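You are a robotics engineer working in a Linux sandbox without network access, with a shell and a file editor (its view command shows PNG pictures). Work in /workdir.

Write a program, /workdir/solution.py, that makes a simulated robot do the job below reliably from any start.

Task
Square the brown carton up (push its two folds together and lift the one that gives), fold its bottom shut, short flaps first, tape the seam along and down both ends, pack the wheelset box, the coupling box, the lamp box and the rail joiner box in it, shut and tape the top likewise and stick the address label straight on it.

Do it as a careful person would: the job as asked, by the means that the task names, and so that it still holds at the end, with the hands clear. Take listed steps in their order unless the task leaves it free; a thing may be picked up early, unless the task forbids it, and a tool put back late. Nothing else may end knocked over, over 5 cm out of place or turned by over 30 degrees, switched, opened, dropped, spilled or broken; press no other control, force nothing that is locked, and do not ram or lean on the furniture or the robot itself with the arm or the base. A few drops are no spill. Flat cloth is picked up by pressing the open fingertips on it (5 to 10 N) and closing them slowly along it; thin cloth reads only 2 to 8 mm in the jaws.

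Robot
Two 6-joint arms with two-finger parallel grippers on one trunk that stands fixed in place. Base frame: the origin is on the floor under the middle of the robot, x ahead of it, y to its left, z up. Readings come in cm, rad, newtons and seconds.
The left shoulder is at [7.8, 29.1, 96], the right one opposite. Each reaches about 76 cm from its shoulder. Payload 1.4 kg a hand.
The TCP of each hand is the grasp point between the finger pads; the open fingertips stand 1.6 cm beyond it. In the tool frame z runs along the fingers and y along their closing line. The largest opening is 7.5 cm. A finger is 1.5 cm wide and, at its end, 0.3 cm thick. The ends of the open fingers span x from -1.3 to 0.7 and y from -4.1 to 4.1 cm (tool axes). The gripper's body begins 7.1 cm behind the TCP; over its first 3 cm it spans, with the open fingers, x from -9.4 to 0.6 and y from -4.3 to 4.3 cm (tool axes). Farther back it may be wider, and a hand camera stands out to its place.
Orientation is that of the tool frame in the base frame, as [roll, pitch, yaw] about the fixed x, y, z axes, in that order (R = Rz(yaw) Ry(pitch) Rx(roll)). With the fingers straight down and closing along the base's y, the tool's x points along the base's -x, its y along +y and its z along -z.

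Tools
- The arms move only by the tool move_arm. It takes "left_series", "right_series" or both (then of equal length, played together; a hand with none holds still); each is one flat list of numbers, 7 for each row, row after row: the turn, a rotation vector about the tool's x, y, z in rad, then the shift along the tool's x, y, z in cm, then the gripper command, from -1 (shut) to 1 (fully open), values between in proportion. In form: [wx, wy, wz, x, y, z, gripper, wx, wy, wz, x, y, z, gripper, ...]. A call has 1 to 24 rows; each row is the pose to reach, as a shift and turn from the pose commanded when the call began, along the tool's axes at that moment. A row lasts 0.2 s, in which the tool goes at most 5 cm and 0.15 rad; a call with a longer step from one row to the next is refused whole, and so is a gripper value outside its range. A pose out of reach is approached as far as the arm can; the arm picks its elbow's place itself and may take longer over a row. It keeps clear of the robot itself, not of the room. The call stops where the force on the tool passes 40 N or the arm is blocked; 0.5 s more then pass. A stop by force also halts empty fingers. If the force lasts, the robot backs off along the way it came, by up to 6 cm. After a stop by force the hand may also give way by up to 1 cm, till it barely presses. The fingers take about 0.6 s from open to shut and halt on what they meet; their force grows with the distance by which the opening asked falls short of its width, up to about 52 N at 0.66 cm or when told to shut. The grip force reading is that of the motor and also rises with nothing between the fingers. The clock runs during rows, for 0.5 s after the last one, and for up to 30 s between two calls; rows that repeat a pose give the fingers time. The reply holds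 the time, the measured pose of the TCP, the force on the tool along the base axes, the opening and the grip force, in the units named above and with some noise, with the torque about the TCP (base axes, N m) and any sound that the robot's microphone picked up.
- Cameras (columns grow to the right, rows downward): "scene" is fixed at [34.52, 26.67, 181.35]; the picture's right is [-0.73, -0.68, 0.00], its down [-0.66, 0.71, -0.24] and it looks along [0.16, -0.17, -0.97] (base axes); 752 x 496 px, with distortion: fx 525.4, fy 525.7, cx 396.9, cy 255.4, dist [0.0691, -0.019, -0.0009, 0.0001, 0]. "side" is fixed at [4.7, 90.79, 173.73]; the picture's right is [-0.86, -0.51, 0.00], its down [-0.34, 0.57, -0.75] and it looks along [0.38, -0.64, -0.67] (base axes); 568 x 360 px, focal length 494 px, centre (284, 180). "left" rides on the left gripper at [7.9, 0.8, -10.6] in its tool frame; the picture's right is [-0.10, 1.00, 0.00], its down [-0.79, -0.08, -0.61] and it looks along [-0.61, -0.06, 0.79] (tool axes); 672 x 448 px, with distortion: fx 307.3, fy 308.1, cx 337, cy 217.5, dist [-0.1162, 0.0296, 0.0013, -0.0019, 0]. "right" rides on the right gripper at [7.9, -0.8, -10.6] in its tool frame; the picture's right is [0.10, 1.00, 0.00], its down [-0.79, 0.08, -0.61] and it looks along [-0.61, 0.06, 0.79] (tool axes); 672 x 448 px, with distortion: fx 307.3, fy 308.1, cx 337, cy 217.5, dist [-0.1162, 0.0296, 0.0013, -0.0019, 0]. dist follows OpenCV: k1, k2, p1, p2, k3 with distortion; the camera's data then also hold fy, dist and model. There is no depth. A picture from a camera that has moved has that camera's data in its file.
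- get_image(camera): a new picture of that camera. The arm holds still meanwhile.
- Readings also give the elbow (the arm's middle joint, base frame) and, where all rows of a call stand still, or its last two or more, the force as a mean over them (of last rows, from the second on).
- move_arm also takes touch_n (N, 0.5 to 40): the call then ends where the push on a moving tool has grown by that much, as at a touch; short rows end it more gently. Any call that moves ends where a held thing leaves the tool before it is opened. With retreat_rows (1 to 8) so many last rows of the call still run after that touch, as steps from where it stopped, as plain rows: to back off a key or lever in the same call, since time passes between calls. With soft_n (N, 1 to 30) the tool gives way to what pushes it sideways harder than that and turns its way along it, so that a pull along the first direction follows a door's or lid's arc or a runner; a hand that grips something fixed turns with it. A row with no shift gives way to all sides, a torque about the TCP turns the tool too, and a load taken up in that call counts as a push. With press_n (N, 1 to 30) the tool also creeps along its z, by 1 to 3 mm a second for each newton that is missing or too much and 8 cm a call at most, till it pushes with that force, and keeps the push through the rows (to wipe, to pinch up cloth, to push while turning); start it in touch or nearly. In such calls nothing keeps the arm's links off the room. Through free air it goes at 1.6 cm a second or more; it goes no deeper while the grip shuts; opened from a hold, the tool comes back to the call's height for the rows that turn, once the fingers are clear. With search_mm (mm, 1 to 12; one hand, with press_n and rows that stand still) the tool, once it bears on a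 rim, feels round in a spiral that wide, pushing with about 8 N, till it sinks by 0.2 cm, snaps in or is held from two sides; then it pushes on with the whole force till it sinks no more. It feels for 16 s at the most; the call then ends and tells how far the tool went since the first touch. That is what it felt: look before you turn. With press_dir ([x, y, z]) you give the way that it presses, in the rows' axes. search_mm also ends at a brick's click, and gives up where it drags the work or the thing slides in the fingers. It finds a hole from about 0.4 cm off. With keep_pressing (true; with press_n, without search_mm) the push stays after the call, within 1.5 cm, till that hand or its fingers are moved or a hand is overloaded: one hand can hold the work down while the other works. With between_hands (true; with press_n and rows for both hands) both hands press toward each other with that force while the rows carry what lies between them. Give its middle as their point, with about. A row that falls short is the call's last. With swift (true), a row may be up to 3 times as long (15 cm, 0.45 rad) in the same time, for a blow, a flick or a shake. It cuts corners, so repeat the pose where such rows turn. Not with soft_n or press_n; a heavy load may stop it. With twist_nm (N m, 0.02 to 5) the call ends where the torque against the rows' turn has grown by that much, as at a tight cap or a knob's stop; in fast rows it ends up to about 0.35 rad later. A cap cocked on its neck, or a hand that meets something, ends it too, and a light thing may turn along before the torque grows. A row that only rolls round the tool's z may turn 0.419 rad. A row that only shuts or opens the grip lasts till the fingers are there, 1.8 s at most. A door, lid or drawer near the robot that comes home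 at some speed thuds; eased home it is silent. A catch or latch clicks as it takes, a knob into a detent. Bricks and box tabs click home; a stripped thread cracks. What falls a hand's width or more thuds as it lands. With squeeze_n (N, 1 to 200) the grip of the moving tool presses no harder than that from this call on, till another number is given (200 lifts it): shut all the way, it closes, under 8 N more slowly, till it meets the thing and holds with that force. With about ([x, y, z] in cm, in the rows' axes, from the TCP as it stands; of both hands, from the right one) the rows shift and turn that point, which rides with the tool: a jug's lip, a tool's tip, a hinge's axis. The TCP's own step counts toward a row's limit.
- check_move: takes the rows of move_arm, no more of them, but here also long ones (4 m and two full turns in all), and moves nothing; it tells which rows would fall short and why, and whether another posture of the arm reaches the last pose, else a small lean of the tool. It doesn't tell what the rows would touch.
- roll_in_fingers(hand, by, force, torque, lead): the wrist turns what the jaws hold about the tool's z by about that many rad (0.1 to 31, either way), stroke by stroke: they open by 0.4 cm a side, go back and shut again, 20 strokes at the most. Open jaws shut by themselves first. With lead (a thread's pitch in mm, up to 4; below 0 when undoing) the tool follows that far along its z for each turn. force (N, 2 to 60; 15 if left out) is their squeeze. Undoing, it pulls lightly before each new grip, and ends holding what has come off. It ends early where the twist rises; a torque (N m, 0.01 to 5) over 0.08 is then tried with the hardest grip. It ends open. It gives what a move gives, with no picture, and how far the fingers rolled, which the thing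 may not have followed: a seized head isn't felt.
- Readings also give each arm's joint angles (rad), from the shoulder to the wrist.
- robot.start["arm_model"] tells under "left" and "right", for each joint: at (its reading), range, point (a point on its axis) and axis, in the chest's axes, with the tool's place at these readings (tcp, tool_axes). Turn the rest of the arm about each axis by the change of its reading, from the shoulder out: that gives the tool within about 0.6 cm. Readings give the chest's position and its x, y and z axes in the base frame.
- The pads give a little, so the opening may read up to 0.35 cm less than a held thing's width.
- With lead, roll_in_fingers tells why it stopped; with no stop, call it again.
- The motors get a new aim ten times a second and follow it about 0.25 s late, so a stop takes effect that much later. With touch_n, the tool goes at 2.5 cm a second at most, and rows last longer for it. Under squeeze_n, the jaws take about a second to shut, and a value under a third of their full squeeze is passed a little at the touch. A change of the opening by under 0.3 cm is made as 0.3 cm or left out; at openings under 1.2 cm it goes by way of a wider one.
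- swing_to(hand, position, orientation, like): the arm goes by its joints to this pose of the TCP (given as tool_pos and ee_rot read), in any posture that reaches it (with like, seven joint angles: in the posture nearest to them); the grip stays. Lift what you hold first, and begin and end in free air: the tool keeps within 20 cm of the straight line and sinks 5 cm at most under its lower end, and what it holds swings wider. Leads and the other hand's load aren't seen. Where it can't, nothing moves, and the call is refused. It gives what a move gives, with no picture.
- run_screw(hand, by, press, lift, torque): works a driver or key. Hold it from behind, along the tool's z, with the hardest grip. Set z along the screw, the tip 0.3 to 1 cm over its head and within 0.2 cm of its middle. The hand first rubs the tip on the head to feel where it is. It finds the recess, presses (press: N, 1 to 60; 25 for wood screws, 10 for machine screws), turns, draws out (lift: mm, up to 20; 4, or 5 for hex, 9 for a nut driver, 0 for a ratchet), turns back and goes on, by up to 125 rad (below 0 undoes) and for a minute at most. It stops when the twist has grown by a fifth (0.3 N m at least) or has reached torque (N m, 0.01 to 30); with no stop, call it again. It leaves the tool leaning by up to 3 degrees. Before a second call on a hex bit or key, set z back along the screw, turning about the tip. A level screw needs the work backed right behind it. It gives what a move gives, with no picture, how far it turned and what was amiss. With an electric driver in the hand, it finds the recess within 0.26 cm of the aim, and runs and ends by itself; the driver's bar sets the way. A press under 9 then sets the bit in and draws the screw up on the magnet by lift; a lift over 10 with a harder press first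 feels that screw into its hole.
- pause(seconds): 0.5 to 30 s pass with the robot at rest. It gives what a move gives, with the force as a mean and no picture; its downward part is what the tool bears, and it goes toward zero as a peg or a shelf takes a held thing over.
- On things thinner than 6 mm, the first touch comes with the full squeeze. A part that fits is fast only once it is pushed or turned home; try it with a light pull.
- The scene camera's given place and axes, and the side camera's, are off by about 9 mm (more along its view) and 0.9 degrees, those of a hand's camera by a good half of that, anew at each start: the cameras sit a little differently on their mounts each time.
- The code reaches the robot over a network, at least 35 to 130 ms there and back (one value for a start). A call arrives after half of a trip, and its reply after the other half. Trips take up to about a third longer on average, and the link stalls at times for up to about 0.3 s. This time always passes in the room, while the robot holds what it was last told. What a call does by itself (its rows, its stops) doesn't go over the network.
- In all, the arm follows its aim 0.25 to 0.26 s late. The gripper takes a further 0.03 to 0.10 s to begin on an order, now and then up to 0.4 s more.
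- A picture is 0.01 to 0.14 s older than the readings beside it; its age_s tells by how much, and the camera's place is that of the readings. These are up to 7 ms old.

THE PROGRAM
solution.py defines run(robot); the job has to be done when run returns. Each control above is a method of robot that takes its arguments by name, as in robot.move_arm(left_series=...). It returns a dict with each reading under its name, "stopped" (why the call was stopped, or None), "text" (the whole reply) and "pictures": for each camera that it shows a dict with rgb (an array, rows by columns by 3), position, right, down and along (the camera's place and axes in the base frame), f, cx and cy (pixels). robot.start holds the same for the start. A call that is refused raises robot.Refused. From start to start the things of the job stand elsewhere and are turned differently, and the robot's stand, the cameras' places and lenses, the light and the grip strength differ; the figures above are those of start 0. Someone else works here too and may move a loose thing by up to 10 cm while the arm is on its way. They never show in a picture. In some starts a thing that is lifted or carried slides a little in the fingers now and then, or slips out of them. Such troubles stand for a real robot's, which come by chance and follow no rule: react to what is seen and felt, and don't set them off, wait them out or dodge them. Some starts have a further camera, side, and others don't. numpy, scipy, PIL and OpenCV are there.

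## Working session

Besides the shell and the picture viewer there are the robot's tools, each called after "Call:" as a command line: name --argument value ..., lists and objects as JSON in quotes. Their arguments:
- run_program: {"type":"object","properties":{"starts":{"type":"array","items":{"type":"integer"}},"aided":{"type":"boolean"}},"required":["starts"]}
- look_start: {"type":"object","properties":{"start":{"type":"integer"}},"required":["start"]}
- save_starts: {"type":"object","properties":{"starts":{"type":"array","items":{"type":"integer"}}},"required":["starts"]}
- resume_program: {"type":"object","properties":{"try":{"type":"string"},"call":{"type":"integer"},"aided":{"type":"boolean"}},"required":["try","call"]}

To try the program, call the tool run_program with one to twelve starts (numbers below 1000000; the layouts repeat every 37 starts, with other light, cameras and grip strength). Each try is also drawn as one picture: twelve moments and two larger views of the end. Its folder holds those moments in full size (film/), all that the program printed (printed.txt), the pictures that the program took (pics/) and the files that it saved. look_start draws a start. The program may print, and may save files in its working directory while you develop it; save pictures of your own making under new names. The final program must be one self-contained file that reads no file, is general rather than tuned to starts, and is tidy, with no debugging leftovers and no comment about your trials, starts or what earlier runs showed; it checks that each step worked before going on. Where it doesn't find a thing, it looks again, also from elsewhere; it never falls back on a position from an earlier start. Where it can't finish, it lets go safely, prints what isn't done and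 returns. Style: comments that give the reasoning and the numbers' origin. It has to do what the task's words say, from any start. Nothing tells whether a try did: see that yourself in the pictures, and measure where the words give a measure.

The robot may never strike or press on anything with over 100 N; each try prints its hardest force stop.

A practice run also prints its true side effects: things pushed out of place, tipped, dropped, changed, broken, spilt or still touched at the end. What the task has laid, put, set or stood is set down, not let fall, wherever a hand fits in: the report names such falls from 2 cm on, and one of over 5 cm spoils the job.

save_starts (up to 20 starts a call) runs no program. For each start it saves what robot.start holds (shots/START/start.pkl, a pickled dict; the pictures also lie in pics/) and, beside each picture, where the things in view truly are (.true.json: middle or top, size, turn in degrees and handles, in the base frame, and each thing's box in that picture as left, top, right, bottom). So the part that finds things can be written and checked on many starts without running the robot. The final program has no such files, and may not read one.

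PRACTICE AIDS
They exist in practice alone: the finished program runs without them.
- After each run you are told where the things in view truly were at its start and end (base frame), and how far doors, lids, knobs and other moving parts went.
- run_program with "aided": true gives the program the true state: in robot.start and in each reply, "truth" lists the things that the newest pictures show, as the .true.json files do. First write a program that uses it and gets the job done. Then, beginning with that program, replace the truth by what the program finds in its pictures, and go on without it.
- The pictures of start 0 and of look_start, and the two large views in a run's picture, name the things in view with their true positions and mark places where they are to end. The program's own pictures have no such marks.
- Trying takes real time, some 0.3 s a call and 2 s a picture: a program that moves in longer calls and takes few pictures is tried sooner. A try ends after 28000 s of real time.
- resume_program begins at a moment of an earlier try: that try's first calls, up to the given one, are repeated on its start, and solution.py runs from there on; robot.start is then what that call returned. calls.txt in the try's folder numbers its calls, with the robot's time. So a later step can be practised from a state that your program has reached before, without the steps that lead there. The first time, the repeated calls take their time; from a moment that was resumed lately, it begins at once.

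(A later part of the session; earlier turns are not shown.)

```bash
cd /workdir; sed -n 931,1365p src/f_job.py
```

```text
        def bar(place, style, back=0):
            # Leaning, the fingers' slanted backs lie level across the gap, on both short flaps.
            # High up, the wrist has to tilt forward.
            lean, azimuth, x = style
            R = place.R @ ry(-lean - 2.5 * max(back - 6, 0)) @ aim(azimuth - 90, 41, 180)
            return Goal(place.at(x, -5.4, SHORT_HINGE - 0.4) + back * (0.8 * Z + 0.3 * place.R @ Y), R, gap=0)

        def roll(*angles):
            """The crease's 35 N cm would tip the carton, if the hand didn't bear down."""
            rig.go(right, *[corner(place, tilt, max(a, begin), force=5) for a in angles], step=0.7)

        def ease_in(angle):
            # A free flap bends the wrist by 4 degrees; a jammed one pries the fingers apart.
            roll(angle)
            if length(rotvec(right.R.T @ right.goal.R)) > np.radians(7) or right.width > 0.42:
                rig.go(right, corner(place, tilt, begin), step=0.8)
                raise Snag("the flap is jammed")

        tilt = rig.choose(right, (78, 70, 62), lambda tilt: [
            corner(self.carton.place, tilt, a, out, gap=4.5) for a, out in ((0, 6), (45, 6), (80, 0))],
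            without=("carton",))
        style = rig.choose(left, ((8, 8, 0.5), (16, 4, 0.5), (24, 0, 1.5)), lambda style: [
            bar(self.carton.place, style, back) for back in (0, 6, 14)], without=("carton",))
        first = side > 0

        def ready(place):
            goals = {right: corner(place, tilt, begin, out=6, gap=4.5)}
            return {left: bar(place, style, 12), **goals} if first else goals

        place = self.approach(ready)
        if first:
            rig.go(left, bar(place, style, 5))
            rig.go(left, bar(place, style)._replace(push=-4 * Z), step=0.7)
        rig.go(right, corner(place, tilt, begin))
        self.grip_card(right)
        roll(begin)
        ease_in(16)
        ease_in(32)
        if first:
            rig.go(left, *[bar(place, style, back) for back in (2, 6, 14)])
        self.note_carton(self.carton._replace(**{name: 42}))
        roll(45, 58, 70, 82)
        rig.go(right, *[corner(place, tilt, a, force=force) for a, force in ((68, 3), (56, 1), (45, 0))], step=1.2)
        rig.grip(right, 2.5)
        rig.shift(right, place.R @ Y * -6)

    # -- Taping ---------------------------------------------------------------------------

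    def tape(self):
        """One hand holds the gun, so the other can't both keep the two flaps down and stay
        out of its way. It keeps them down from the right while their left half is taped;
        then it only has to steady the carton for the whole strip."""
        if len(self.carton.taped) < len(STRETCHES):
            self.fold_long_flaps()
            self.take_gun()
            if min(self.carton.near, self.carton.far) < 80:
                self.tack()
            self.lay_strip()
            self.lay_gun_down()
        self.see_carton()

    def roller(self, y, z, lean, push=(0, 0)):
        """The roller at y and z in the seam's plane. Lean is how far the gun's handle is
        ahead of it; the push is along y and z."""
        place = self.carton.place
        return Goal(place.at(0, y, z), place.R @ rx(-lean) @ aim(0, 90), place.R @ vec(0, *push))

    def stroke(self, *stations, step=0.5):
        """Rolls through the stations; gives how often tape was heard coming off the roll."""
        before = self.rig.heard["rip"]
        self.rig.go(self.left, *[self.roller(*station) for station in stations], step=step)
        return self.rig.heard["rip"] - before

    def note_tape(self, stretch, rips):
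        """The roll is heard every 2 to 4 cm of tape that sticks."""
        if rips >= (4 if stretch == "seam" else 1):
            self.carton = self.carton._replace(taped={stretch, *self.carton.taped})

    def tail(self):
        """How low the roller goes on the end walls: on the second seam, not onto the first one's tape."""
        return 0.8 if self.carton.foot_shut else -0.2

    def tack(self):
        rig, left, right = self.rig, self.left, self.right
        top = SHUT + ROLLER_RADIUS

        def astride(place, tilt, angle, force=0, up=0):
            # Each finger's lower corner stays on its flap 5.6 cm from the crease.
            R = place.R @ aim(90, tilt)
            x = MID_X - 5.6 * sin(angle) + CARD / 2 * cos(angle)
            z = LONG_HINGE + 5.6 * cos(angle) + CARD / 2 * sin(angle) + up
            return Goal(place.at(0, -5, z) - 0.7 * R[:, 0], R, -force * Z, min(2 * x, WIDE))

        tilt = rig.choose(right, (56, 64), lambda tilt: [
            astride(self.carton.place, tilt, a, up=up) for a, up in ((40, 4), (90, 0))], without=("carton",))
        place = self.approach(lambda place: {right: astride(place, tilt, 40, up=4)})
        rig.go(right, *[astride(place, tilt, a, force) for a, force in (
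            (40, 0), (50, 3), (60, 7), (70, 10), (80, 12), (90, 14))], step=0.6)
        # Under this load the carton may sway on its open flaps, and the tape only takes
        # within 1.4 cm of the seam.
        self.note_carton(self.carton._replace(near=90, far=90, left=90, right=90).mended(self.look()))
        rig.travel({left: self.roller(3, top + 3.5, 38)})
        self.check_grip()
        top -= rig.feel({left: self.roller(2.5, top, 38, (0, -8))}, before=1.2, stride=0.5)
        rips = self.stroke((9.6, top, 38, (1, -8))) + self.down_left_end()
        rig.shift(right, NOTHING, 4 * Z - place.R @ Y * 3, step=1)
        if rips < 3:
            raise Snag("the tape didn't take")

    def down_left_end(self):
        """Lifts off at the left edge (rolling over it, the roller would drop), starts again
        right under it, rolls down and leans the blade onto the wall to cut."""
        top = self.carton.place.local(self.left.p)[2]
        wall, high, low = END + ROLLER_RADIUS, top - 2, top - 5.8 + self.tail()
        self.stroke((10.4, top + 0.5, 45), (wall + 1.5, top + 0.4, 55), (wall + 1.8, high, 58), step=0.8)
        wall -= self.rig.feel({self.left: self.roller(wall, high, 58, (-6, 0))}, before=0.8)
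        cuts = self.rig.heard["snap"]
        rips = self.stroke((wall, low, 58, (-6, -1)))
        for lean in (33, 22):
            self.stroke((wall + 0.2, low, lean, (-4, 0)))
            if self.rig.heard["snap"] > cuts:
                self.note_tape("left end", rips)
                break
        self.stroke((wall + 4, low + 1, 30), (wall + 8, top + 4, 20), step=2)
        if self.rig.heard["snap"] == cuts:
            raise Snag("the tape wasn't cut")
        return rips

    def lay_strip(self):
        rig, left, right = self.rig, self.left, self.right
        top, wall = SHUT + ROLLER_RADIUS, -END - ROLLER_RADIUS

        def steady(place, azimuth, up=0, force=0):
            return Goal(place.at(5, -6, SHUT + 0.65 + up), place.R @ aim(azimuth, 75, -10), -force * Z, 0)

        azimuth = rig.choose(right, (117, 112, 107), lambda azimuth: [
            steady(self.carton.place, azimuth, up) for up in (0, 3)], without=("carton",))
        self.note_carton(self.carton.mended(self.look()))
        place = self.approach(lambda place: {right: steady(place, azimuth, 3)})
        rig.feel({right: steady(place, azimuth, force=13)})
        self.note_carton(self.carton.mended(self.look()))
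        rig.travel({left: self.roller(wall - 2, top + 1, 15)})   # leaning, the roll clears the right arm
        self.stroke((wall - 2, 3, 12), (wall - 2.2, self.tail(), 0), step=1.5)
        self.check_grip()
        wall += rig.feel({left: self.roller(wall, self.tail(), 0, (6, 0))}, before=1.2, beyond=2.5, stride=0.6)
        self.note_tape("right end", self.stroke((wall, 4.2, 0, (6, 0))))
        # Still pushing, the roller climbs over the edge and springs onto the top.
        self.stroke((wall + 0.7, 5, 0, (4, 0)), (wall + 0.7, 5.8, 0, (4, 0)), (wall + 2.3, top + 0.2, 0, (2, 0)))
        seam = self.stroke((wall + 3.1, top, 3, (1, -4)), (wall + 4.1, top, 8, (1, -8)), (-4, top, 15, (1, -8)),
                           (2, top, 25, (1, -8)))
        top = place.local(left.p)[2]
        self.note_tape("seam", seam + self.stroke((6, top, 30, (1, -8)), (9.6, top, 38, (1, -8))))
        self.down_left_end()
        rig.shift(right, NOTHING, 4 * Z, step=1)
        for stretch in STRETCHES:
            if stretch not in self.carton.taped:
                raise Snag(f"the tape didn't take on the {stretch}")

    # -- Packing --------------------------------------------------------------------------

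    def pack(self, name):
        """Only the right arm reaches the board, and only the left one down into the carton:
        the box is handed over by way of the bench. The boxes go side by side on the floor,
        since a pile would be in the short flaps' way."""
        end, row = ((1, 1), (-1, 1), (1, -1), (-1, -1))[list(BOXES).index(name)]
        self.put_boxes_down()
        if name in self.lost:
            self.search(name)
        self.lost.add(name)
        if not self.is_packed(name):
            self.bring(self.packing_spot())
            if self.left_grasp(name, self.places[name], end)[1] < 0.4:
                self.hand_over(name, end)
            self.put_in(name, end, row)
            self.search(name)
            self.see_carton()
            if not self.is_packed(name):
                raise Snag(f"the {name} is not in the carton")
        del self.rig.obstacles[name]

    def is_packed(self, name):
        return self.ground(self.places[name].p) == BENCH + 2 * CARD

    def from_above(self, name, place, end, lean, up=0, tilt=0):
        """The left hand on a box that lies along the x of place. Only leaning, with its
        camera raised toward the carton's end, does the hand fit between the flaps."""
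        long, wide, high = self.sizes[name]
        return Goal(place.at(end * min(1.4, long / 2 - 1.6), 0, high - 1) + up * Z,
                    place.R @ rx(-tilt) @ ry(-end * lean) @ aim(0, 0, 90 + 90 * end), gap=wide + 2.6)

    def left_grasp(self, name, place, end):
        """How the left hand best takes a box, as a function of the height above it, and
        how easy that is."""
        def ease(grasp):
            return self.rig.ease(self.left, [grasp(0), grasp(4.5)], without=(name, "board"))

        grasps = [partial(self.from_above, name, place._replace(yaw=place.yaw + about), end, lean)
                  for lean in (PACKING_LEAN, 8) for about in (0, 180)]
        grasp = max(grasps, key=lambda grasp: min(ease(grasp), 0.6))
        return grasp, ease(grasp)

    def right_grasp(self, name, place, style, up=0):
        """The right hand on a box from behind: tilt, turn against the box, place along it."""
        tilt, skew, x = style
        _, wide, high = self.sizes[name]
        return Goal(place.at(x, 0, high - 1.3) + up * Z, aim(place.yaw + skew, tilt),
                    gap=WIDE if skew else wide + 2.8)

    def grasp_box(self, hand, name, goal):
        rig, box = self.rig, self.places[name]
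        rig.go(hand, goal, step=1.2)
        rig.grip(hand, 0, squeeze_n=18)
        if abs(hand.width - self.sizes[name][1]) > 0.6:
            rig.grip(hand, goal.gap)
            rig.shift(hand, 6 * Z)
            raise Snag(f"the fingers missed the {name}")
        del rig.obstacles[name]
        # Its refuge is over the bench to the left of the carton, where it hides nothing.
        hand.take(name, [(*(box.at(x, 0, 1.6) - goal.p) @ goal.R, 2) for x in (-2, 0, 2)],
                  Goal(vec(self.front + 8, self.carton.place.p[1] + 24 * hand.side, 92), aim(0, 15)))
        hand.source = goal._replace(gap=0), box
        rig.shift(hand, 4.5 * Z)

    def set_box_down(self, hand, goal, place, play):
        name = hand.holds
        self.rig.feel({hand: goal._replace(push=-2 * Z, gap=0)}, before=0.8, stride=0.4)
        hand.let_go()
        self.note(name, place)
        self.rig.grip(hand, self.sizes[name][1] + play)

    def put_boxes_down(self):
        """Takes a box that a snag has left in a hand back to where it came from."""
        for hand in self.rig.hands:
            if hand.holds in BOXES:
                goal, place = hand.source
                self.rig.travel({hand: goal._replace(p=goal.p + 3.5 * Z)})
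                self.set_box_down(hand, goal, place, 2)
                self.rig.shift(hand, 4.5 * Z)

    def hand_over(self, name, end):
        rig, right = self.rig, self.right
        long = self.sizes[name][0]
        spots = [Place(vec(self.front + x, max(self.board_edge + 5.5, y), BENCH), yaw)
                 for y in (3, 0, -3) for x in (5, 7, 3) for yaw in (40, 25, 55, 70)]
        spot = rig.choose(self.left, spots, lambda spot: [
            self.from_above(name, spot, end, PACKING_LEAN, up) for up in (0, 4.5)])

        def at_spot(style, up=0):
            tilt, _, x = style   # the fingers turn a box their way as they shut
            return self.right_grasp(name, spot, (tilt, 0, x), up)

        def goals(place, style):
            return [goal for up in (0, 4.5) for goal in (self.right_grasp(name, place, style, up), at_spot(style, up))]

        def easiest(place):
            place = place._replace(yaw=fold_angle(place.yaw - 20, 180) + 20)
            styles = [(tilt, skew, x) for skew in (0, 15, -15, 28) for x in (0, 1.3 - long / 2)
                      for tilt in (20, 28, 35, 42, 48)]
            return place, rig.choose(right, styles, partial(goals, place), without=(name, "board"))

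        def ease(place):
            return rig.ease(right, goals(*easiest(place)), without=(name, "board"))

        for _ in range(3):
            if ease(self.places[name]) < 0.2:
                self.draw_box(name, ease)
        box, style = easiest(self.reach_for(
            name, lambda place: {right: self.right_grasp(name, *easiest(place), 4.5)}, "right"))
        self.grasp_box(right, name, self.right_grasp(name, box, style))
        rig.travel({right: at_spot(style, 3.5)._replace(gap=0)})
        self.set_box_down(right, at_spot(style), spot, 2)
        rig.shift(right, 4.5 * Z)
        self.search(name)

    def draw_box(self, name, ease):
        """Slides a box to where it is easier to grasp, with the fingertips bearing on its top.
        With its camera to the side, the hand can lie flatter and reach farther than to grasp."""
        rig, hand, box = self.rig, self.right, self.places[name]
        long, wide, high = self.sizes[name]
        rim = np.array([box.at(x * long / 2, y * wide / 2, 1) for x in (-1, 0, 1) for y in (-1, 0, 1)])
        others = rig.blocks(("bench", "board", name))

        def is_free(shift):
            return (distances(np.linspace(rim, rim + shift, 9)[1:], others).min() > 0.6
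                    and all(self.ground(box.p + shift * 1.2 * share) == self.ground(box.p) for share in (0.5, 1)))

        shifts = filter(is_free, [rz(azimuth) @ X * way for way in (3, 6, 9, 12) for azimuth in range(90, 290, 20)])
        shift = max([NOTHING, *shifts], key=lambda shift: min(ease(box._replace(p=box.p + shift)), 0.6) - length(shift) / 100)
        if shift is NOTHING:
            return

        def on_top(place, style, up=0, force=0):
            R = aim(bearing(place.p - hand.arm.turret) + style[0], *style[1:])
            return Goal(place.at(0, 0, high + 0.3 + up) + 0.3 * R[:, 0], R, -force * Z, 0)

        end = box._replace(p=box.p + shift)
        style = rig.choose(hand, product((0, 12, -12, 24, 36), (25, 35, 45, 52, 58, 64), (90, -90)), lambda style: [
            on_top(place, style, up) for place in (box, end) for up in (0, 3)], without=(name, "board"))
        box = self.reach_for(name, lambda place: {hand: on_top(place, style, 3)}, "scene")
        lower = rig.feel({hand: on_top(box, style, force=4)})
        rig.go(hand, *[on_top(end, style, up - lower, force) for up, force in ((0, 4), (0, 0), (4, 0))], step=0.7)
        self.note(name, end)
        self.search(name)

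    def put_in(self, name, end, row):
        rig, hand = self.rig, self.left
        box = self.reach_for(name, lambda place: {hand: self.left_grasp(name, place, end)[0](4.5)}, "left")
        self.grasp_box(hand, name, self.left_grasp(name, box, end)[0](0))
        offset = min(1.4, self.sizes[name][0] / 2 - 1.6)

        def slot(place, x):
            return Place(place.at(x, end * (6.2 - offset), 2 * CARD - SHUT), place.yaw + 90)

        # High up, the wrist has to tilt forward. The tips go out to their row once the hand's
        # body is between the walls; there, only these tilts keep both it and the motor on the
        # back of the wrist off the flaps.
        x, tilt = (3.1, 17) if row > 0 else (-2.2, 1)
        stations = (1.5, 18, 18), (1.3, 11, 12), (0.8, 6, 6), (x, 3, tilt), (x, 0.1 + 0.03 * tilt, tilt)

        def way_in(place):
            return [self.from_above(name, slot(place, x), end, PACKING_LEAN, up, tilt)._replace(gap=None)
                    for x, up, tilt in stations]

        place = self.approach(lambda place: {hand: way_in(place)[0]})
        *way, floor = way_in(place)
        self.way_out, self.places[name] = way[::-1], slot(place, x)
        rig.go(hand, *way[1:], step=1.2)
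        self.set_box_down(hand, floor, slot(place, x), 1.2)
        rig.go(hand, *self.way_out, step=2)
        self.way_out = []

    # -- The label ------------------------------------------------------------------------

    def stick_label(self):
        if not self.label_laid:
            if self.right.holds != "label":
                self.draw_label()
            self.lay_label()
        self.press_label()

    @staticmethod
    def label_seat(carton):
        """On the near flap and the tape, along the seam, as the instruction card shows it."""
        return Place(carton.at(-2.9, 0, SHUT), carton.yaw + 90)

    @staticmethod
    def on_label(label, grip, back=0, up=0, gap=None):
        """The right hand on the label's free end, or that much beyond it."""
        x, y, skew, tilt = grip
        return Goal(label.at(x - back, y, up), aim(label.yaw + skew, tilt, -90), gap=gap)

    def draw_label(self):
        """The fingertips reach 1.6 cm over the label's end. If that points away, they come
        from the side, with their straight edges along the feeder's lip; the carton is then
        turned first, till the wrist can bring the label over it in that grip."""
        rig, right = self.rig, self.right
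        grips = [(-4.1, 0, 0, tilt) for tilt in (78, 72, 66, 60)] + [(-4.7, 0.5, -92, 84), (-5.2, 0.5, -100, 84)]
        grip = rig.choose(right, grips, lambda grip: [
            self.on_label(self.places["label"], grip, back, gap=3) for back in (0, 4)], without=("label",))
        self.label_grip = (*grip[:3], 76)   # so tilted, the lower finger's back is level

        def over(carton):
            return [self.on_label(self.label_seat(carton), self.label_grip, back, up) for back, up in ((0, 1), (0, 5), (9, 4))]

        spots = [Place(vec(*self.work_spot().p[:2], BENCH + SHUT), yaw) for yaw in range(WORK_YAW, 20, 5)]
        self.bring(rig.choose(right, [self.carton.place, *spots], over, without=("carton",), enough=0.4), 2, 3)
        label = self.reach_for("label", lambda label: {right: self.on_label(label, grip, 4, gap=3)}, "scene")
        rig.go(right, self.on_label(label, grip), step=1)
        rig.grip(right, 0, squeeze_n=200)
        rig.go(right, self.on_label(label, grip, 3.5, 0.5), self.on_label(label, grip, 4, 7), step=0.8)
        # It droops by 30 degrees.
        p, R = self.on_label(Place(NOTHING, 0), grip)[:2]
        right.take("label", [(*(vec(x - 4, y, -0.4 * x) - p) @ R, 1) for x in (0, 4.5, 9) for y in (-3.5, 3.5)], right.goal)

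    def see_label(self, seat, up=0):
        """The label's place near its seat, or None."""
        label, score = self.look().find(label_shape(False), seat._replace(p=seat.p + up * Z), 4, 20)
        return label._replace(p=label.p - up * Z) if score > 0.6 else None

    def dab(self, label, azimuth, along, across, force=0, up=0):
        return Goal(label.at(along, across, up + 0.3), label.R @ aim(azimuth, 25), -force * Z, 0)

    def lay_label(self):
        """The label would stay on the right hand's finger, so the left one presses it on before
        it is let go. Till then it doesn't stick, and can be set straight."""
        rig, left, right, grip = self.rig, self.left, self.right, self.label_grip
        held = seat = self.label_seat(self.approach(lambda place: {right: self.on_label(self.label_seat(place), grip, up=5)}))
        for _ in range(3):
            rig.go(right, self.on_label(held, grip, up=1), step=0.8)
            label = self.see_label(seat, 0.5)
            if label is None:
                right.let_go()
                raise Snag("the label hasn't come along")
            if not label.differs(seat, 1.5, 4):
                break
            rig.shift(right, 2 * Z)
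            held = Place(seat.at(*label.local(held.p)), held.yaw + seat.yaw - label.yaw)
        azimuths = (-110,) if grip[2] == 0 else (-150, -165, -135)   # clear of the right hand's camera
        azimuth = next((azimuth for azimuth in azimuths if rig.try_travel({left: self.dab(seat, azimuth, 4, 0, up=3)})), None)
        if azimuth is None:
            raise Snag("there is no way for the left hand to the label")
        rig.feel({left: self.dab(seat, azimuth, 4, 0, 8)})
        rig.grip(right, 1)
        right.let_go()
        self.label_laid = True
        rig.go(right, self.on_label(held, grip, 4, 0.9), self.on_label(held, grip, 9, 4), step=0.6)
        rig.shift(left, NOTHING, 2 * Z)

    def press_label(self):
        rig, left = self.rig, self.left
        self.rest(self.right)
        seat = self.label_seat(self.approach(lambda place: {left: self.dab(self.label_seat(place), -110, 4.4, 0, up=3)}))
        lower = rig.feel({left: self.dab(seat, -110, 4.4, 0, 8)})
        for along in (4.4, 2.2, 0, -2.2, -4.4):
            rig.go(left, *[self.dab(seat, -110, along, across, force, up - lower) for across in (0, -2.5, 2.5)
                           for force, up in ((0, 1.5), (0, 0), (8, 0), (0, 0), (0, 1.5))], step=1)
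        rig.shift(left, 4 * Z)
        self.see_carton()
        seat = self.label_seat(self.carton.place)
        label = self.see_label(seat)
        if label is None or label.differs(seat, 3, 6):
            raise Snag("the label doesn't sit straight on its place")


def run(robot):
    job = Job(robot)
    steps = job.steps()
    for done, (_, step) in enumerate(steps):
        try:
            job.attempt(step)
        except Snag as snag:
            job.give_up()
            print(f"Stopped, since {snag}. Not done: {'; '.join(name for name, _ in steps[done:])}.")
            return
    print("The carton is packed, taped and labelled.")
```

```bash
cd /workdir; cat src/d_vision.py
```

```text
# ---------------------------------------------------------------------------------------
# Seeing: a thing is found by laying its outline and colours over the picture
# ---------------------------------------------------------------------------------------

# Hue (degrees) of each colour, and how far it may stray under a colour cast.
HUES = {"red": (0, 16), "orange": (31, 12), "yellow": (50, 14), "green": (140, 45),
        "blue": (218, 22)}
DIRECTIONS = 12   # edges are sorted into so many directions


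class Shape:
    """What a thing looks like in its own axes: solid blocks, edges and coloured spots."""

    def __init__(self):
        self.blocks, self.points, self.tangents, self.spots = [], [], [], {}

    def edge(self, start, end, spacing=0.7):
        count = int(length(end - start) / spacing) + 1
        shares = (np.arange(count)[:, None] + 0.5) / count
        self.points.append(start + (end - start) * shares)
        self.tangents.append(np.tile((end - start) / length(end - start), (count, 1)))

    def outline(self, corners, spacing=0.7):
        for start, end in zip(corners, np.roll(corners, 1, axis=0)):
            self.edge(start, end, spacing)

    def ring(self, middle, radius):
        self.outline([middle + radius * vec(cos(a), sin(a), 0) for a in range(0, 360, 12)])

    def sheet(self, corner, a, b, open_start=False, open_end=False):
        """A rectangle of card that spans a and b from its corner. An end that runs on into
        the next sheet is open: it shows no edge."""
        self.edge(corner, corner + b)
        self.edge(corner + a, corner + a + b)
        for start, is_open in ((corner, open_start), (corner + b, open_end)):
            if not is_open:
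                self.edge(start, start + a)
        u, v = a / length(a), b / length(b)
        self.blocks.append(Block(corner + (a + b) / 2, np.column_stack([u, v, np.cross(u, v)]),
                                 vec(length(a), length(b), 0.03) / 2))

    def cuboid(self, middle, size, spacing=0.7):
        half = vec(*size) / 2
        top = middle + half * np.array([(1, 1, 1), (1, -1, 1), (-1, -1, 1), (-1, 1, 1)])
        self.outline(top, spacing)
        self.outline(top - Z * size[2], spacing)
        for corner in top:
            self.edge(corner, corner - Z * size[2], spacing)
        self.blocks.append(Block(vec(*middle), LEVEL, half))

    def paint(self, colour, xs, ys, zs):
        grid = np.stack(np.meshgrid(xs, ys, zs), -1).reshape(-1, 3)
        self.spots[colour] = np.vstack([self.spots.get(colour, grid[:0]), grid])


def hidden(points, eye, blocks, slack=0.25):
    """Which points have a block between them and the eye, not counting one they lie on."""
    if not blocks:
        return np.zeros(len(points), bool)
    start, halves = in_blocks(points, blocks)
    ray = in_blocks(eye, blocks)[0] - start
    distance = length(ray)
    ray /= distance[..., None]
    ray[np.abs(ray) < 1e-6] = 1e-6
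    a, b = (-halves - start) / ray, (halves - start) / ray
    enters, leaves = np.minimum(a, b).max(-1), np.maximum(a, b).min(-1)
    return ((leaves > np.maximum(enters, slack)) & (leaves < distance)).any(-1)


class View:
    """One picture, freed of distortion, with maps of its edges and colours."""

    def __init__(self, picture, covers=(), shrink=1):
        self.eye = vec(*picture["position"])
        self.axes = np.array([picture[name] for name in ("right", "down", "along")], float)
        self.focal = vec(picture["f"], picture.get("fy", picture["f"])) / shrink
        self.centre = (vec(picture["cx"], picture["cy"]) + 0.5) / shrink - 0.5
        self.covers = list(covers)
        lens = np.vstack([np.column_stack([np.diag(self.focal), self.centre]), Z])
        distortion = vec(*picture.get("dist", [0] * 5))
        rgb = cv2.resize(picture["rgb"], None, fx=1 / shrink, fy=1 / shrink, interpolation=cv2.INTER_AREA)
        filled = cv2.undistort(np.ones(rgb.shape[:2], np.float32), lens, distortion)
        self.filled = cv2.erode(filled, np.ones((7, 7)), borderValue=0)
        self.rgb = rgb = cv2.undistort(rgb, lens, distortion)
        self.hue, self.saturation, self.value = cv2.split(
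            cv2.cvtColor(cv2.GaussianBlur(rgb, (0, 0), 0.8).astype(np.float32) / 255,
                         cv2.COLOR_RGB2HSV))

        # Logarithms make an edge as strong in shadow as in light. Card on wood differs
        # more in tint than in brightness, so the two tints count double.
        red, green, blue = cv2.split(np.log(rgb.astype(np.float32) + 15))
        layers = [cv2.GaussianBlur(layer, (0, 0), blur) for layer, blur in (
            ((red + green + blue) / 3, 0.7), (2 * (red - green), 1.2), (2 * (green - blue), 1.2))]
        slopes = np.array([np.gradient(layer) for layer in layers])
        across = [np.sqrt(((slopes[:, 0] * float(cos(a)) - slopes[:, 1] * float(sin(a))) ** 2).sum(0))
                  for a in np.arange(DIRECTIONS) * 180 / DIRECTIONS]
        # An edge changes the picture across itself but not along itself. A step of 2 % a
        # pixel counts half, so that faint card edges weigh nearly as much as black on white.
        excess = [np.maximum(across[k] - across[k - DIRECTIONS // 2], 0) for k in range(DIRECTIONS)]
        self.edges = np.array([cv2.GaussianBlur(e / (e + 0.02), (0, 0), 0.7) for e in excess])
        # Where the edges lie amid others, as in print, a match says little.
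        self.edges -= np.array([cv2.blur(e, (11, 11)) for e in self.edges]) * 0.5
        # A cut edge shows its flutes, a pattern that changes the picture in every direction.
        busy = np.min([cv2.GaussianBlur(slope, (0, 0), 1.3) for slope in across], 0)
        busy = np.maximum(busy - 1.2 * np.median(busy), 0)
        self.colours = {"flutes": busy / (busy + 0.015)}

    def moved(self, error):
        """The same picture from a camera that is shifted and turned by these six numbers."""
        view = copy.copy(self)
        view.eye, view.axes = self.eye + error[:3], self.axes @ turn(error[3:]).T
        return view

    def colour(self, name):
        """From 0 to 1: how well each pixel has this colour."""
        if name not in self.colours:
            saturation, value = self.saturation, self.value
            if name == "white":
                match = np.clip((0.35 - saturation) * 6, 0, 1) * np.clip((value - 0.4) * 5, 0, 1)
            elif name == "dark":
                match = np.clip((0.45 - value) * 5, 0, 1) * np.clip((0.6 - saturation) * 5, 0, 1)
            elif name == "card":
                match = (np.abs(self.hue - 31) < 16) * np.clip(saturation * 8 - 1.6, 0, 1)
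            elif name == "slot":   # a thin line that is darker than both its sides
                depth = cv2.morphologyEx(np.log(value + 0.05), cv2.MORPH_BLACKHAT, np.ones((7, 7)))
                match = np.clip(cv2.dilate(depth, np.ones((3, 3))) * 6 - 0.3, 0, 1)
            elif name == "tape":   # of the wood's hue, but stronger
                match = (np.abs(self.hue - 31) < 14) * np.clip(saturation * 7 - 3.8, 0, 1)
            elif name == "steel":
                match = np.clip((0.25 - saturation) * 8, 0, 1)
            elif name == "slate":
                match = (np.abs(self.hue - 205) < 45) * np.clip(saturation * 8, 0, 1)
            else:
                hue, stray = HUES[name]
                match = (np.exp(-(fold_angle(self.hue - hue) / stray) ** 2)
                         * np.clip(saturation / 0.7, 0, 1))
            self.colours[name] = match.astype(np.float32)
        return self.colours[name]

    def odds(self, name):
        """What each pixel says for a thing of this colour. Where it may be covered, a pixel
        says nothing against it."""
        if (name, "odds") not in self.colours:
            rows, columns = self.filled.shape
            grid = np.stack(np.meshgrid(np.arange(2, columns, 4), np.arange(2, rows, 4)), -1)
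            covered = hidden(self.eye + 150 * self.rays(grid.reshape(-1, 2)), self.eye, self.covers)
            covered = cv2.resize(covered.reshape(grid.shape[:2]).astype(np.float32), (columns, rows))
            self.colours[name, "odds"] = np.maximum(self.colour(name) - 0.35, covered - 1) * self.filled
        return self.colours[name, "odds"]

    def rays(self, pixels):
        return np.column_stack([(pixels - self.centre) / self.focal, np.ones(len(pixels))]) @ self.axes

    def pixels(self, points):
        local = (points - self.eye) @ self.axes.T
        return local[..., :2] / np.maximum(local[..., 2:], 1) * self.focal + self.centre

    def traces(self, points, ahead):
        """For bits of edge from points to ahead: their pixels, normals and directions."""
        uv = self.pixels(points)
        run = self.pixels(ahead) - uv
        angle = np.arctan2(run[..., 1], run[..., 0])
        return (uv, np.stack([-np.sin(angle), np.cos(angle)], -1),
                np.round(angle / np.pi * DIRECTIONS).astype(int) % DIRECTIONS)

    def shows(self, points):
        inside = sample(self.filled[None], self.pixels(points), 0) > 0.9
        return inside & ~hidden(points, self.eye, self.covers)

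    def readings(self, shape, places, spread=0):
        """What the maps show on the shape's edges, and then on its spots of each colour, at
        each of the places (rows of x, y, z, yaw); with each, which points are in view.

        What is hidden is worked out at the first place, so the others must lie near it.
        With a spread, an edge may be that many pixels off.
        """
        c, s = cos(places[:, 3:]), sin(places[:, 3:])
        eye = Place(places[0, :3], places[0, 3]).local(self.eye)

        def placed(points):
            x, y, z = points.T
            return np.stack([c * x - s * y, s * x + c * y, z + 0 * c], -1) + places[:, None, :3]

        points, tangents = np.vstack(shape.points), np.vstack(shape.tangents)
        keep = ~hidden(points, eye, shape.blocks)
        points, ahead = placed(points[keep]), placed(points[keep] + tangents[keep] * 0.3)
        uv, _, direction = self.traces(points, ahead)
        yield sample(self.spread(spread), uv, direction), self.shows(points[0])
        for name, spots in shape.spots.items():
            spots = placed(spots[~hidden(spots, eye, shape.blocks)])
            yield sample(self.colour(name)[None], self.pixels(spots), 0), self.shows(spots[0])

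    def match(self, shape, places, spread=0):
        """How well the shape fits at each of the places. What is covered counts a little
        against a place, or a sliver would fit best."""
        edges, *tints = [(values * clear).sum(-1) / (clear.sum() + 0.15 * (~clear).sum() + 1e-6)
                         for values, clear in self.readings(shape, places, spread)]
        return edges + 0.5 * sum(tints) / max(len(tints), 1)

    def evidence(self, shape, place):
        """For choosing between shapes. It is summed, not averaged: each edge or spot that
        is there counts for a shape, and each that is missing counts against it."""
        edges, *tints = self.readings(shape, np.array([[*place.p, place.yaw]]))
        return (edges[0][0] - 0.15) @ edges[1] + sum(2 * (values[0] - 0.4) @ clear for values, clear in tints)

    def spread(self, reach):
        if reach not in self.colours:
            patch = np.ones((2 * reach + 1,) * 2, np.uint8)
            self.colours[reach] = np.array([cv2.dilate(e, patch) for e in self.edges])
        return self.colours[reach]

    def polish(self, shape, place, step=0.5):
        """Climbs from a place to the best fit nearby; gives that place and its score."""
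        radius = length(np.vstack(shape.points)[:, :2]).mean()
        moves = np.array([(x, y, 0, np.degrees(a / radius))
                          for x in (0, -1, 1) for y in (0, -1, 1) for a in (0, -1, 1)])
        best = np.append(place.p, place.yaw)
        while step > 0.04:
            scores = self.match(shape, best + moves * step)
            best = best + moves[scores.argmax()] * step
            step *= 0.5 if scores.argmax() == 0 else 0.9
        return Place(best[:3], best[3]), scores.max()

    def find(self, shape, guess, reach, swing):
        """The best fit within reach (cm in x and y) and swing (degrees) of a guess."""
        radius = length(np.vstack(shape.points)[:, :2]).mean()
        # A grid whose nearest node is at most three pixels off, tile by tile.
        step = 5 * length(guess.p - self.eye) / self.focal[0]
        yaws = guess.yaw + both_ways(swing, np.degrees(step / radius))
        tile = np.stack(np.meshgrid(*[both_ways(3 * step, step)] * 2, [0]), -1).reshape(-1, 3)
        leads, reach = [], np.broadcast_to(reach, 2) + step / 2
        for x in both_ways(reach[0] + 3 * step, 7 * step):
            for y in both_ways(reach[1] + 3 * step, 7 * step):
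                nodes = [node for node in tile + (x, y, 0) if (np.abs(node[:2]) < reach + 1e-3).all()]
                for sector in np.array_split(np.sort(yaws), int(swing / 20) + 1):
                    sector = sector[np.argsort(np.abs(sector - sector.mean()))]
                    places = np.array([(*guess.p + node, yaw) for yaw in sector for node in nodes])
                    scores = self.match(shape, places, spread=2)
                    leads.append((scores.max(), places[scores.argmax()]))
        leads.sort(key=lambda lead: -lead[0])
        fits = [self.polish(shape, Place(row[:3], row[3]), step / 2) for _, row in leads[:5]]
        return max(fits, key=lambda fit: fit[1])

    def confirms(self, shape, place, enough, within):
        """Whether the thing is still at its place, and fits nowhere near much better."""
        near, score = self.polish(shape, place)
        best, best_score = self.find(shape, place, 12, 5)
        return (score > enough and length(near.p - place.p) < within
                and (length(best.p - place.p) < within or best_score < 1.15 * score))


def both_ways(reach, step):
    """0, then steps to either side as far as reach."""
    count = int(reach / step + 1e-6)
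    return np.array(sorted(range(-count, count + 1), key=abs)) * step


def sample(maps, uv, layer):
    """Values of the maps between their pixels."""
    uv = np.clip(uv, 0, vec(*maps.shape[:0:-1]) - 1.001)
    (u, v), (s, t) = np.moveaxis(uv.astype(int), -1, 0), np.moveaxis(uv % 1, -1, 0)
    return ((maps[layer, v, u] * (1 - s) + maps[layer, v, u + 1] * s) * (1 - t)
            + (maps[layer, v + 1, u] * (1 - s) + maps[layer, v + 1, u + 1] * s) * t)


def box_shape(name, size):
    """A small box about the middle of its foot. White print covers the middle of its top."""
    colour, (long, wide, high) = BOXES[name][0], size
    shape = Shape()
    shape.cuboid(Z * high / 2, (long, wide, high), spacing=0.4)
    along, across = np.linspace(-0.43, 0.43, 7) * long, np.linspace(-0.4, 0.4, 5) * wide
    shape.paint(colour, along, across[[0, -1]], high)
    shape.paint(colour, along[[0, -1]], across, high)
    return shape


def board_shape():
    shape = Shape()
    x, y = BOARD[0] / 2, BOARD[1] / 2
    shape.outline([vec(x, y, 0), vec(x, -y, 0), vec(-x, -y, 0), vec(-x, y, 0)], spacing=1.5)
    shape.paint("slate", np.linspace(1 - x, x - 1, 15), (1 - y, y - 1), 0)
    shape.paint("slate", (1 - x, x - 1), np.linspace(1 - y, y - 1, 7), 0)
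    return shape


def label_shape(on_feeder):
    """The label about its middle, the overhanging end toward -x."""
    shape = Shape()
    x, y = LABEL[0] / 2, LABEL[1] / 2
    shape.outline([vec(x, y, 0), vec(x, -y, 0), vec(-x, -y, 0), vec(-x, y, 0)], spacing=0.4)
    shape.paint("white", np.linspace(0.4 - x, x - 0.4, 9), (0.4 - y, y - 0.4), 0)
    if on_feeder:
        shape.paint("dark", np.linspace(-2, 7.5, 6), (-5, 5), 0)
        shape.paint("dark", (6.6, 7.7), np.linspace(-4, 4, 5), 0)
    return shape


def flat_shape():
    """The flat carton about the middle of its lower long wall; from above only the left
    and the back wall show, with their flaps and the slots between them."""
    shape = Shape()
    left, crease, right = HALF_Y, HALF_Y - 2 * HALF_X, -HALF_Y - 2 * HALF_X
    shape.outline([vec(OPEN, left, 0.9), vec(OPEN, right, 0.9),
                   vec(-OPEN, right, 0.9), vec(-OPEN, left, 0.9)])
    shape.edge(vec(-OPEN, crease, 1.2), vec(OPEN, crease, 1.2))
    for x in (-LONG_HINGE, LONG_HINGE):
        shape.edge(vec(x, left, 1.2), vec(x, right, 1.2), spacing=2)
    shape.paint("slot", np.outer((-1, 1), np.linspace(5.2, 11.2, 8)).ravel(), crease, 1.0)
    shape.paint("card", np.linspace(1 - OPEN, OPEN - 1, 8), np.linspace(right + 1, left - 1, 10), 1.0)
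    return shape


def fingertip_shape(hand, view):
    """The outline of the last 3 cm of the shut fingers, drawn at the height of their tips."""
    points = np.array([(x, y * thick, -back) for y in (-1, 1) for x, thick, back in (
        (0.4, 0.3, 0.3), (-1.1, 0.2, 0.3), (0.4, 0.7, 3.3), (-4.1, 0.3, 3.3))])
    rays = hand.tip + points @ hand.R.T - view.eye
    level = view.eye - hand.tip + rays * (hand.tip - view.eye)[2] / rays[:, 2:]
    hull = cv2.convexHull(level[:, :2].astype(np.float32), returnPoints=False)[:, 0]
    shape = Shape()
    for a, b in zip(hull, np.roll(hull, 1)):
        if max(points[a, 2], points[b, 2]) > -3:
            shape.edge(level[a], level[b], spacing=0.2)
    # The finger has a recess of the same shape; only its outline has no finger beside it.
    rim = np.vstack(shape.points)
    outward = np.cross(np.vstack(shape.tangents), Z)
    outward *= np.sign((outward * (rim - level.mean(0))).sum(1))[:, None]
    shape.spots = {"finger": rim - 0.4 * outward, "beside": rim + 0.5 * outward}
    return shape


class Carton(namedtuple("Carton", "place lying foot_shut shear near far left right taped",
                        defaults=(0, 0, 0, 0, 0, ()))):
    """The opened carton. Its place is the middle of its walls. The end that is worked on
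    next is up, or faces the robot while it lies; the other end is its foot. Shear is how
    many degrees its corners are out of square, the far (or upper) wall to the left.
    The next four are how far the flaps of the working end are folded, and taped names
    the stretches of its seam that are."""

    def grounded(self):
        """The same, with its middle at the height that the bench gives it."""
        height = MID_X * cos(self.shear) + CARD / 2 if self.lying else SHUT if self.foot_shut else OPEN
        return self._replace(place=self.place._replace(p=vec(*self.place.p[:2], BENCH + height)))

    def shape(self):
        shape = Shape()
        across, along, up = (ry(-90) if self.lying else LEVEL).T
        slant = across * cos(self.shear) + along * sin(self.shear)
        walls = ((-slant * MID_X, along * MID_Y, LONG_HINGE, self.near),
                 (slant * MID_X, along * MID_Y, LONG_HINGE, self.far),
                 (along * MID_Y, slant * MID_X, SHORT_HINGE, self.left),
                 (-along * MID_Y, slant * MID_X, SHORT_HINGE, self.right))
        rims = []
        for middle, half, hinge, fold in walls:
            inward = np.cross(up, half) / length(half)
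            inward *= -np.sign(inward @ middle)
            foot = hinge if self.foot_shut else hinge + FLAP
            shape.sheet(middle - half - up * foot, 2 * half, up * (foot + hinge), open_end=abs(fold) < 25)
            flap = FLAP * (up * cos(fold) + inward * sin(fold))
            shape.sheet(middle - half * 0.97 + up * hinge, 1.94 * half, flap, open_start=True, open_end="seam" in self.taped)
            if flap[2] > 2:
                rims.append(middle + up * hinge + flap + half * np.linspace(-0.9, 0.9, 15)[:, None])
        if rims:
            shape.spots["flutes"] = np.vstack(rims)
        for x in (-TAPE / 2, TAPE / 2) if "seam" in self.taped else ():
            shape.edge(vec(x, -END, SHUT), vec(x, END, SHUT))
        return shape

    def block(self):
        flaps = min(self.near, self.far, self.left, self.right)
        top, foot = SHUT + FLAP * max(cos(flaps), 0), SHUT if self.foot_shut else OPEN
        long = 2 * (END + MID_X * abs(sin(self.shear)))
        if self.lying:
            return block(self.place, ((foot - top) / 2, 0, 0), (top + foot, long, 2 * MID_X + CARD))
        return block(self.place, (0, 0, (top - foot) / 2), (2 * MID_X + CARD, long, top + foot))

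    def mended(self, view):
        """The same, moved by the little that makes it fit the view."""
        place = view.polish(self.shape(), self.place)[0]
        return self if place.differs(self.place, 2.5, 5) else self._replace(place=place)

    def limits(self, name):
        """Left alone, a flap springs back but doesn't fold any further. A short flap stays
        down under a long one."""
        if name == "shear":
            return -75, 45
        if self.lying:
            return 0, 0
        held = name in ("left", "right") and max(self.near, self.far) > 25
        return 70 if held else -15, min(getattr(self, name) + 20, 93)

    def bent(self, name, angle):
        """The same with one angle changed. The upper wall, which shows best, stays put."""
        shift = MID_X * (sin(self.shear) - sin(angle)) if self.lying and name == "shear" else 0
        return self._replace(place=Place(self.place.at(0, shift, 0), self.place.yaw), **{name: angle}).grounded()

    def with_angles(self, view, unknown):
        """Tries the unknown angles in turn, and mends the place after each round."""
        carton = self
        for steps in both_ways(100, 5), both_ways(6, 2):
            for name in unknown:
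                low, high = self.limits(name)
                angles = [a for a in getattr(carton, name) + steps if low <= a <= high]
                carton = max([carton] + [carton.bent(name, a) for a in angles],
                             key=lambda c: view.evidence(c.shape(), c.place))
            carton = carton._replace(place=view.polish(carton.shape(), carton.place)[0])
        return carton

    def fit(self, view, unknown):
        """The carton as the view shows it, and the score."""
        fits = [view.polish(self.shape(), self.place), view.find(self.shape(), self.place, 12, 35)]
        place = fits[int(fits[1][1] > 1.05 * fits[0][1])][0]
        carton = self._replace(place=place)
        if unknown and not self.taped:
            # From above, a flap's lean can pass for a shift of the whole, so both are tried.
            shifts = ([(0, 0)] + [(1.2, 0), (-1.2, 0)] * ("far" in unknown)
                      + [(0, 1.2), (0, -1.2)] * ("left" in unknown))
            carton = max((self._replace(place=Place(place.at(x, y, 0), place.yaw)).with_angles(view, unknown)
                          for x, y in shifts), key=lambda c: view.evidence(c.shape(), c.place))
        return carton, view.polish(carton.shape(), carton.place)[1]
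```

```bash
cd /workdir; cat runs/094_start3/log.txt | cut -c1-200 | head -150
```

```text
[0] call 0 t0 find the things
    label [49.5 -7.3] 165 err [-0.6  2.8]
    wheelset box [ 69.4 -17.4] -15 err [-0.7  3.1]
    coupling box [72.  -8.3] -14 err [-0.7  3.2]
    lamp box [ 59.6 -14.8] -18 err [-0.6  3. ]
    rail joiner box [62.2 -5.8] -18 err [-0.7  3. ]
    flat carton [44.3 35.8] 12 err [-0.6  2.8]
    gun [41.6 55.4] -2 err [-0.5  3.4]
   calibrated: things off [0.1 0.2] sd [0.1 0.1] zeros [ 0  0  0  2  2 -2] [ 0  0  0 -2  1  0]
[1] call 31 t70 lay the tape gun ready
[2] call 39 t84 square the carton up
    flat carton [47.1 32.3] 1 err [0.1 0.1]
    76 true [47.2 33.6 87.6] 1 s0 n0 f0 l-0 r0 tilt 0 | err [0.1 0.1] -1 s-0
[3] call 77 t180 stand the carton bottom up
    92 true [50.9 26.9 87.2] -7 s-21 n0 f0 l-0 r0 tilt 0 | err [-0.4 -2.7] -0 s+23
Once more, since the fingers missed the flap.
   snag at call 97
    104 true [51.4 28.5 87.3] -15 s-18 n0 f0 l-1 r0 tilt 0 | err [-0.7 -2.3] -1 s+20 n-0 f+0 l+1 r+0
    119 true [51.4 26.9 87.1] -5 s-23 n0 f0 l-1 r0 tilt 0 | err [-0.5 -3.1] -1 s+25
Once more, since the fingers missed the flap.
   snag at call 125
    132 true [52.4 28.8 87.3] -14 s-17 n0 f1 l-1 r0 tilt 0 | err [-0.6 -2.2] -1 s+19 n-0 f-1 l+1 r+0
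Once more, since nothing was felt where it should be.
   snag at call 143
    149 true [51.8 26.9 87.2] -14 s-21 n0 f1 l-1 r0 tilt 0 | err [0.2 0.6] -0 s+0 n-0 f-1 l+1 r+0
    164 true [51.3 26.7 87.2] -5 s-21 n0 f1 l-1 r0 tilt 0 | err [0.1 0.3] -1 s-2
    176 true [52.  29.  87.6] -5 s0 n0 f1 l-1 r0 tilt 0 | err [0.  0.1] -1 s-0
    195 true [43.  19.1 91.9] 2 s-1 n0 f1 l-1 rnan tilt 0 | err [0.1 0.2] 0 s+1
[4] call 196 t515 fold the short flaps of the bottom
    205 true [43.2 19.  91.9] 1 s-1 n0 f1 l47 rnan tilt 0 | err [0.1 0.2] 1 s-1 l+2 r+nan
    214 true [43.1 19.1 91.9] 2 s-2 n0 f1 l47 rnan tilt 0 | err [0.1 0.1] 0 s-0 l+2 r+nan
    224 true [43.3 19.  91.9] 2 s-2 n0 f1 l78 rnan tilt 0 | err [-0.   0.1] 0 s+0 l+2 r+nan
[5] call 225 t604 fold the long flaps of the bottom
    240 true [45.5 25.3 91.9] -18 s-3 n0 f1 l78 r78 tilt 0 | err [0.1 0.2] 1 s+1
    259 true [45.6 25.1 91.9] -18 s-2 n0 f40 l83 r88 tilt 0 | err [0.2 0.1] 0 n-0 f+2
    272 true [46.4 25.1 91.9] -18 s-0 n40 f33 l86 r85 tilt 0 | err [0.  0.3] 1 n+2 f-1
[6] call 273 t711 tape the bottom
    gun offset [0.0, 0.1, -0.5] 0.47
    gun offset [0.0, 0.1, -0.5] 0.47
    gun offset [0.1, 0.1, -0.5] 0.47
    gun offset [0.0, 0.2, -0.7] 0.47
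    344 true [46.1 25.  91.9] -17 s-0 n90 f90 l90 r90 tilt 0 | err [0.1 0.3] 1
[7] call 345 t846 turn the carton over
    362 true [45.8 25.9 87.6] -15 s0 n1 f0 l0 r0 tilt 0 | err [0.1 0.2] -0
    379 true [45.5 25.9 84.7] -13 s0 n1 f0 l0 rnan tilt 0 | err [0.1 0.1] 0
[8] call 380 t918 pack the wheelset box
    397 true [45.8 29.8 84.7] -15 s0 n1 f0 l0 r0 tilt 0 | err [-0.   0.2] 0
    wheelset box [ 75.1 -18.1] -16 err [0.  0.2]
Once more, since there is no way for the right hand to [ 73. -18.  88.].
   snag at call 401
    407 true [45.8 29.8 84.7] -15 s0 n1 f0 l0 r0 tilt 0 | err [-0.   0.2] -1 s-0 n+1 f-0 l+0 r+0
    wheelset box [ 75.1 -18.1] -16 err [0.  0.2]
    wheelset box [ 74.5 -18.3] -15 err [0.1 0.1]
## drew 419 wheelset box [ 75.1 -18.1] -16 -> [ 74.5 -18.3] -15 ease -0.8
    wheelset box [ 73.3 -18.5] -15 err [-0.   0.2]
## drew 430 wheelset box [ 74.5 -18.3] -15 -> [ 73.3 -18.5] -15 ease -0.1
    wheelset box [ 73.3 -18.5] -15 err [0.1 0.2]
## drew 441 wheelset box [ 73.3 -18.5] -15 -> [ 73.3 -18.5] -15 ease -0.1
    wheelset box [42.   7.1] 21 err [0.1 0.3]
    wheelset box [50.7 34.5] 72 err [0.2 0.1]
    476 true [45.8 29.8 84.7] -15 s0 n1 f0 l0 r0 tilt 0 | err [-0.   0.2] -1
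[9] call 477 t1108 pack the coupling box
    coupling box [ 72.7 -11.3] -15 err [0.  0.2]
## drew 488 coupling box [ 72.7 -11.2] -13 -> [ 72.7 -11.3] -15 ease -1.6
    coupling box [ 72.7 -11.3] -14 err [0.  0.2]
## drew 499 coupling box [ 72.7 -11.3] -15 -> [ 72.7 -11.3] -14 ease -1.6
    coupling box [ 72.7 -11.3] -14 err [0.  0.2]
## drew 510 coupling box [ 72.7 -11.3] -14 -> [ 72.7 -11.3] -14 ease -1.6
Once more, since there is no way for the right hand to [ 71. -11.  87.].
   snag at call 510
    516 true [45.8 29.8 84.7] -15 s0 n1 f0 l0 r0 tilt 0 | err [-0.   0.2] -1 s-0 n+1 f-0 l+0 r+0
    coupling box [ 72.7 -11.3] -14 err [0.  0.2]
    coupling box [ 72.7 -11.2] -14 err [-0.   0.3]
## drew 529 coupling box [ 72.7 -11.3] -14 -> [ 72.7 -11.2] -14 ease -1.6
    coupling box [ 72.7 -11.3] -15 err [-0.   0.2]
## drew 540 coupling box [ 72.7 -11.2] -14 -> [ 72.7 -11.3] -15 ease -1.6
    coupling box [ 72.6 -11.3] -15 err [-0.1  0.2]
## drew 552 coupling box [ 72.7 -11.3] -15 -> [ 72.6 -11.3] -15 ease -1.6
Once more, since there is no way for the right hand to [ 73. -11.  87.].
   snag at call 552
    558 true [45.8 29.8 84.7] -15 s0 n1 f0 l0 r0 tilt 0 | err [-0.1  0.2] 0 s-0 n+1 f-0 l+0 r+0
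    coupling box [ 72.6 -11.3] -15 err [-0.1  0.2]
    coupling box [ 72.7 -11.3] -15 err [-0.   0.2]
## drew 570 coupling box [ 72.6 -11.3] -15 -> [ 72.7 -11.3] -15 ease -1.6
    coupling box [ 72.6 -11.3] -15 err [-0.1  0.2]
## drew 582 coupling box [ 72.7 -11.3] -15 -> [ 72.6 -11.3] -15 ease -1.6
    coupling box [ 72.6 -11.3] -15 err [-0.1  0.2]
## drew 594 coupling box [ 72.6 -11.3] -15 -> [ 72.6 -11.3] -15 ease -1.6
Once more, since there is no way for the right hand to [ 73. -11.  87.].
   snag at call 594
    600 true [45.8 29.8 84.7] -15 s0 n1 f0 l0 r0 tilt 0 | err [-0.1  0.2] 0 s-0 n+1 f-0 l+0 r+0
    coupling box [ 72.7 -11.3] -15 err [-0.   0.2]
    coupling box [ 72.7 -11.3] -15 err [-0.   0.2]
## drew 612 coupling box [ 72.7 -11.3] -15 -> [ 72.7 -11.3] -15 ease -1.6
    coupling box [ 72.6 -11.3] -15 err [-0.1  0.2]
## drew 623 coupling box [ 72.7 -11.3] -15 -> [ 72.6 -11.3] -15 ease -1.6
    coupling box [ 72.7 -11.3] -15 err [-0.   0.2]
## drew 635 coupling box [ 72.6 -11.3] -15 -> [ 72.7 -11.3] -15 ease -1.6
Once more, since there is no way for the right hand to [ 73. -11.  87.].
   snag at call 635
    641 true [45.8 29.8 84.7] -15 s0 n1 f0 l0 r0 tilt 0 | err [-0.1  0.2] 0 s-0 n+1 f-0 l+0 r+0
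    coupling box [ 72.7 -11.3] -15 err [-0.   0.2]
    coupling box [ 72.6 -11.3] -15 err [-0.1  0.2]
## drew 654 coupling box [ 72.7 -11.3] -15 -> [ 72.6 -11.3] -15 ease -1.6
    coupling box [ 72.7 -11.3] -15 err [-0.   0.2]
## drew 665 coupling box [ 72.6 -11.3] -15 -> [ 72.7 -11.3] -15 ease -1.6
    coupling box [ 72.7 -11.3] -15 err [-0.   0.2]
## drew 676 coupling box [ 72.7 -11.3] -15 -> [ 72.7 -11.3] -15 ease -1.6
Once more, since there is no way for the right hand to [ 73. -11.  87.].
   snag at call 676
    682 true [45.8 29.8 84.7] -15 s0 n1 f0 l0 r0 tilt 0 | err [-0.1  0.2] 0 s-0 n+1 f-0 l+0 r+0
    coupling box [ 72.7 -11.3] -14 err [-0.   0.2]
    coupling box [ 72.6 -11.3] -14 err [0.  0.2]
## drew 695 coupling box [ 72.7 -11.3] -14 -> [ 72.6 -11.3] -14 ease -1.6
    coupling box [ 72.6 -11.3] -14 err [0.  0.2]
## drew 707 coupling box [ 72.6 -11.3] -14 -> [ 72.6 -11.3] -14 ease -1.6
    coupling box [ 72.7 -11.3] -14 err [0.1 0.2]
## drew 719 coupling box [ 72.6 -11.3] -14 -> [ 72.7 -11.3] -14 ease -1.6
Once more, since there is no way for the right hand to [ 73. -11.  87.].
   snag at call 719
    725 true [45.8 29.8 84.7] -15 s0 n1 f0 l0 r0 tilt 0 | err [-0.1  0.2] 0 s-0 n+1 f-0 l+0 r+0
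    coupling box [ 72.7 -11.3] -14 err [0.1 0.2]
    coupling box [ 72.6 -11.3] -14 err [0.  0.2]
## drew 738 coupling box [ 72.7 -11.3] -14 -> [ 72.6 -11.3] -14 ease -1.6
    coupling box [ 72.7 -11.3] -14 err [0.1 0.3]
## drew 750 coupling box [ 72.6 -11.3] -14 -> [ 72.7 -11.3] -14 ease -1.6
    coupling box [ 72.6 -11.3] -14 err [0.  0.3]
## drew 762 coupling box [ 72.7 -11.3] -14 -> [ 72.6 -11.3] -14 ease -1.6
FAILED at call 762 Snag('there is no way for the right hand to [ 73. -11.  87.]') ['attempt:1389']
   snag at call 762
Traceback (most recent call last):
  File "/workdir/core.py", line 1386, in attempt
    return step()
  File "/workdir/core.py", line 2395, in pack
    self.hand_over(name, end)
    ~~~~~~~~~~~~~~^^^^^^^^^^^
  File "/workdir/core.py", line 2489, in hand_over
    box, style = easiest(self.reach_for(
                         ~~~~~~~~~~~~~~^
  File "/workdir/core.py", line 1514, in reach_for
    self.rig.travel(goals_of(before))
    ~~~~~~~~~~~~~~~^^^^^^^^^^^^^^^^^^
  File "/workdir/core.py", line 548, in travel
    raise Snag("there is no way for " + " and ".join(
core.Snag: there is no way for the right hand to [ 73. -11.  87.]

The above exception was the direct cause of the following exception:
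```

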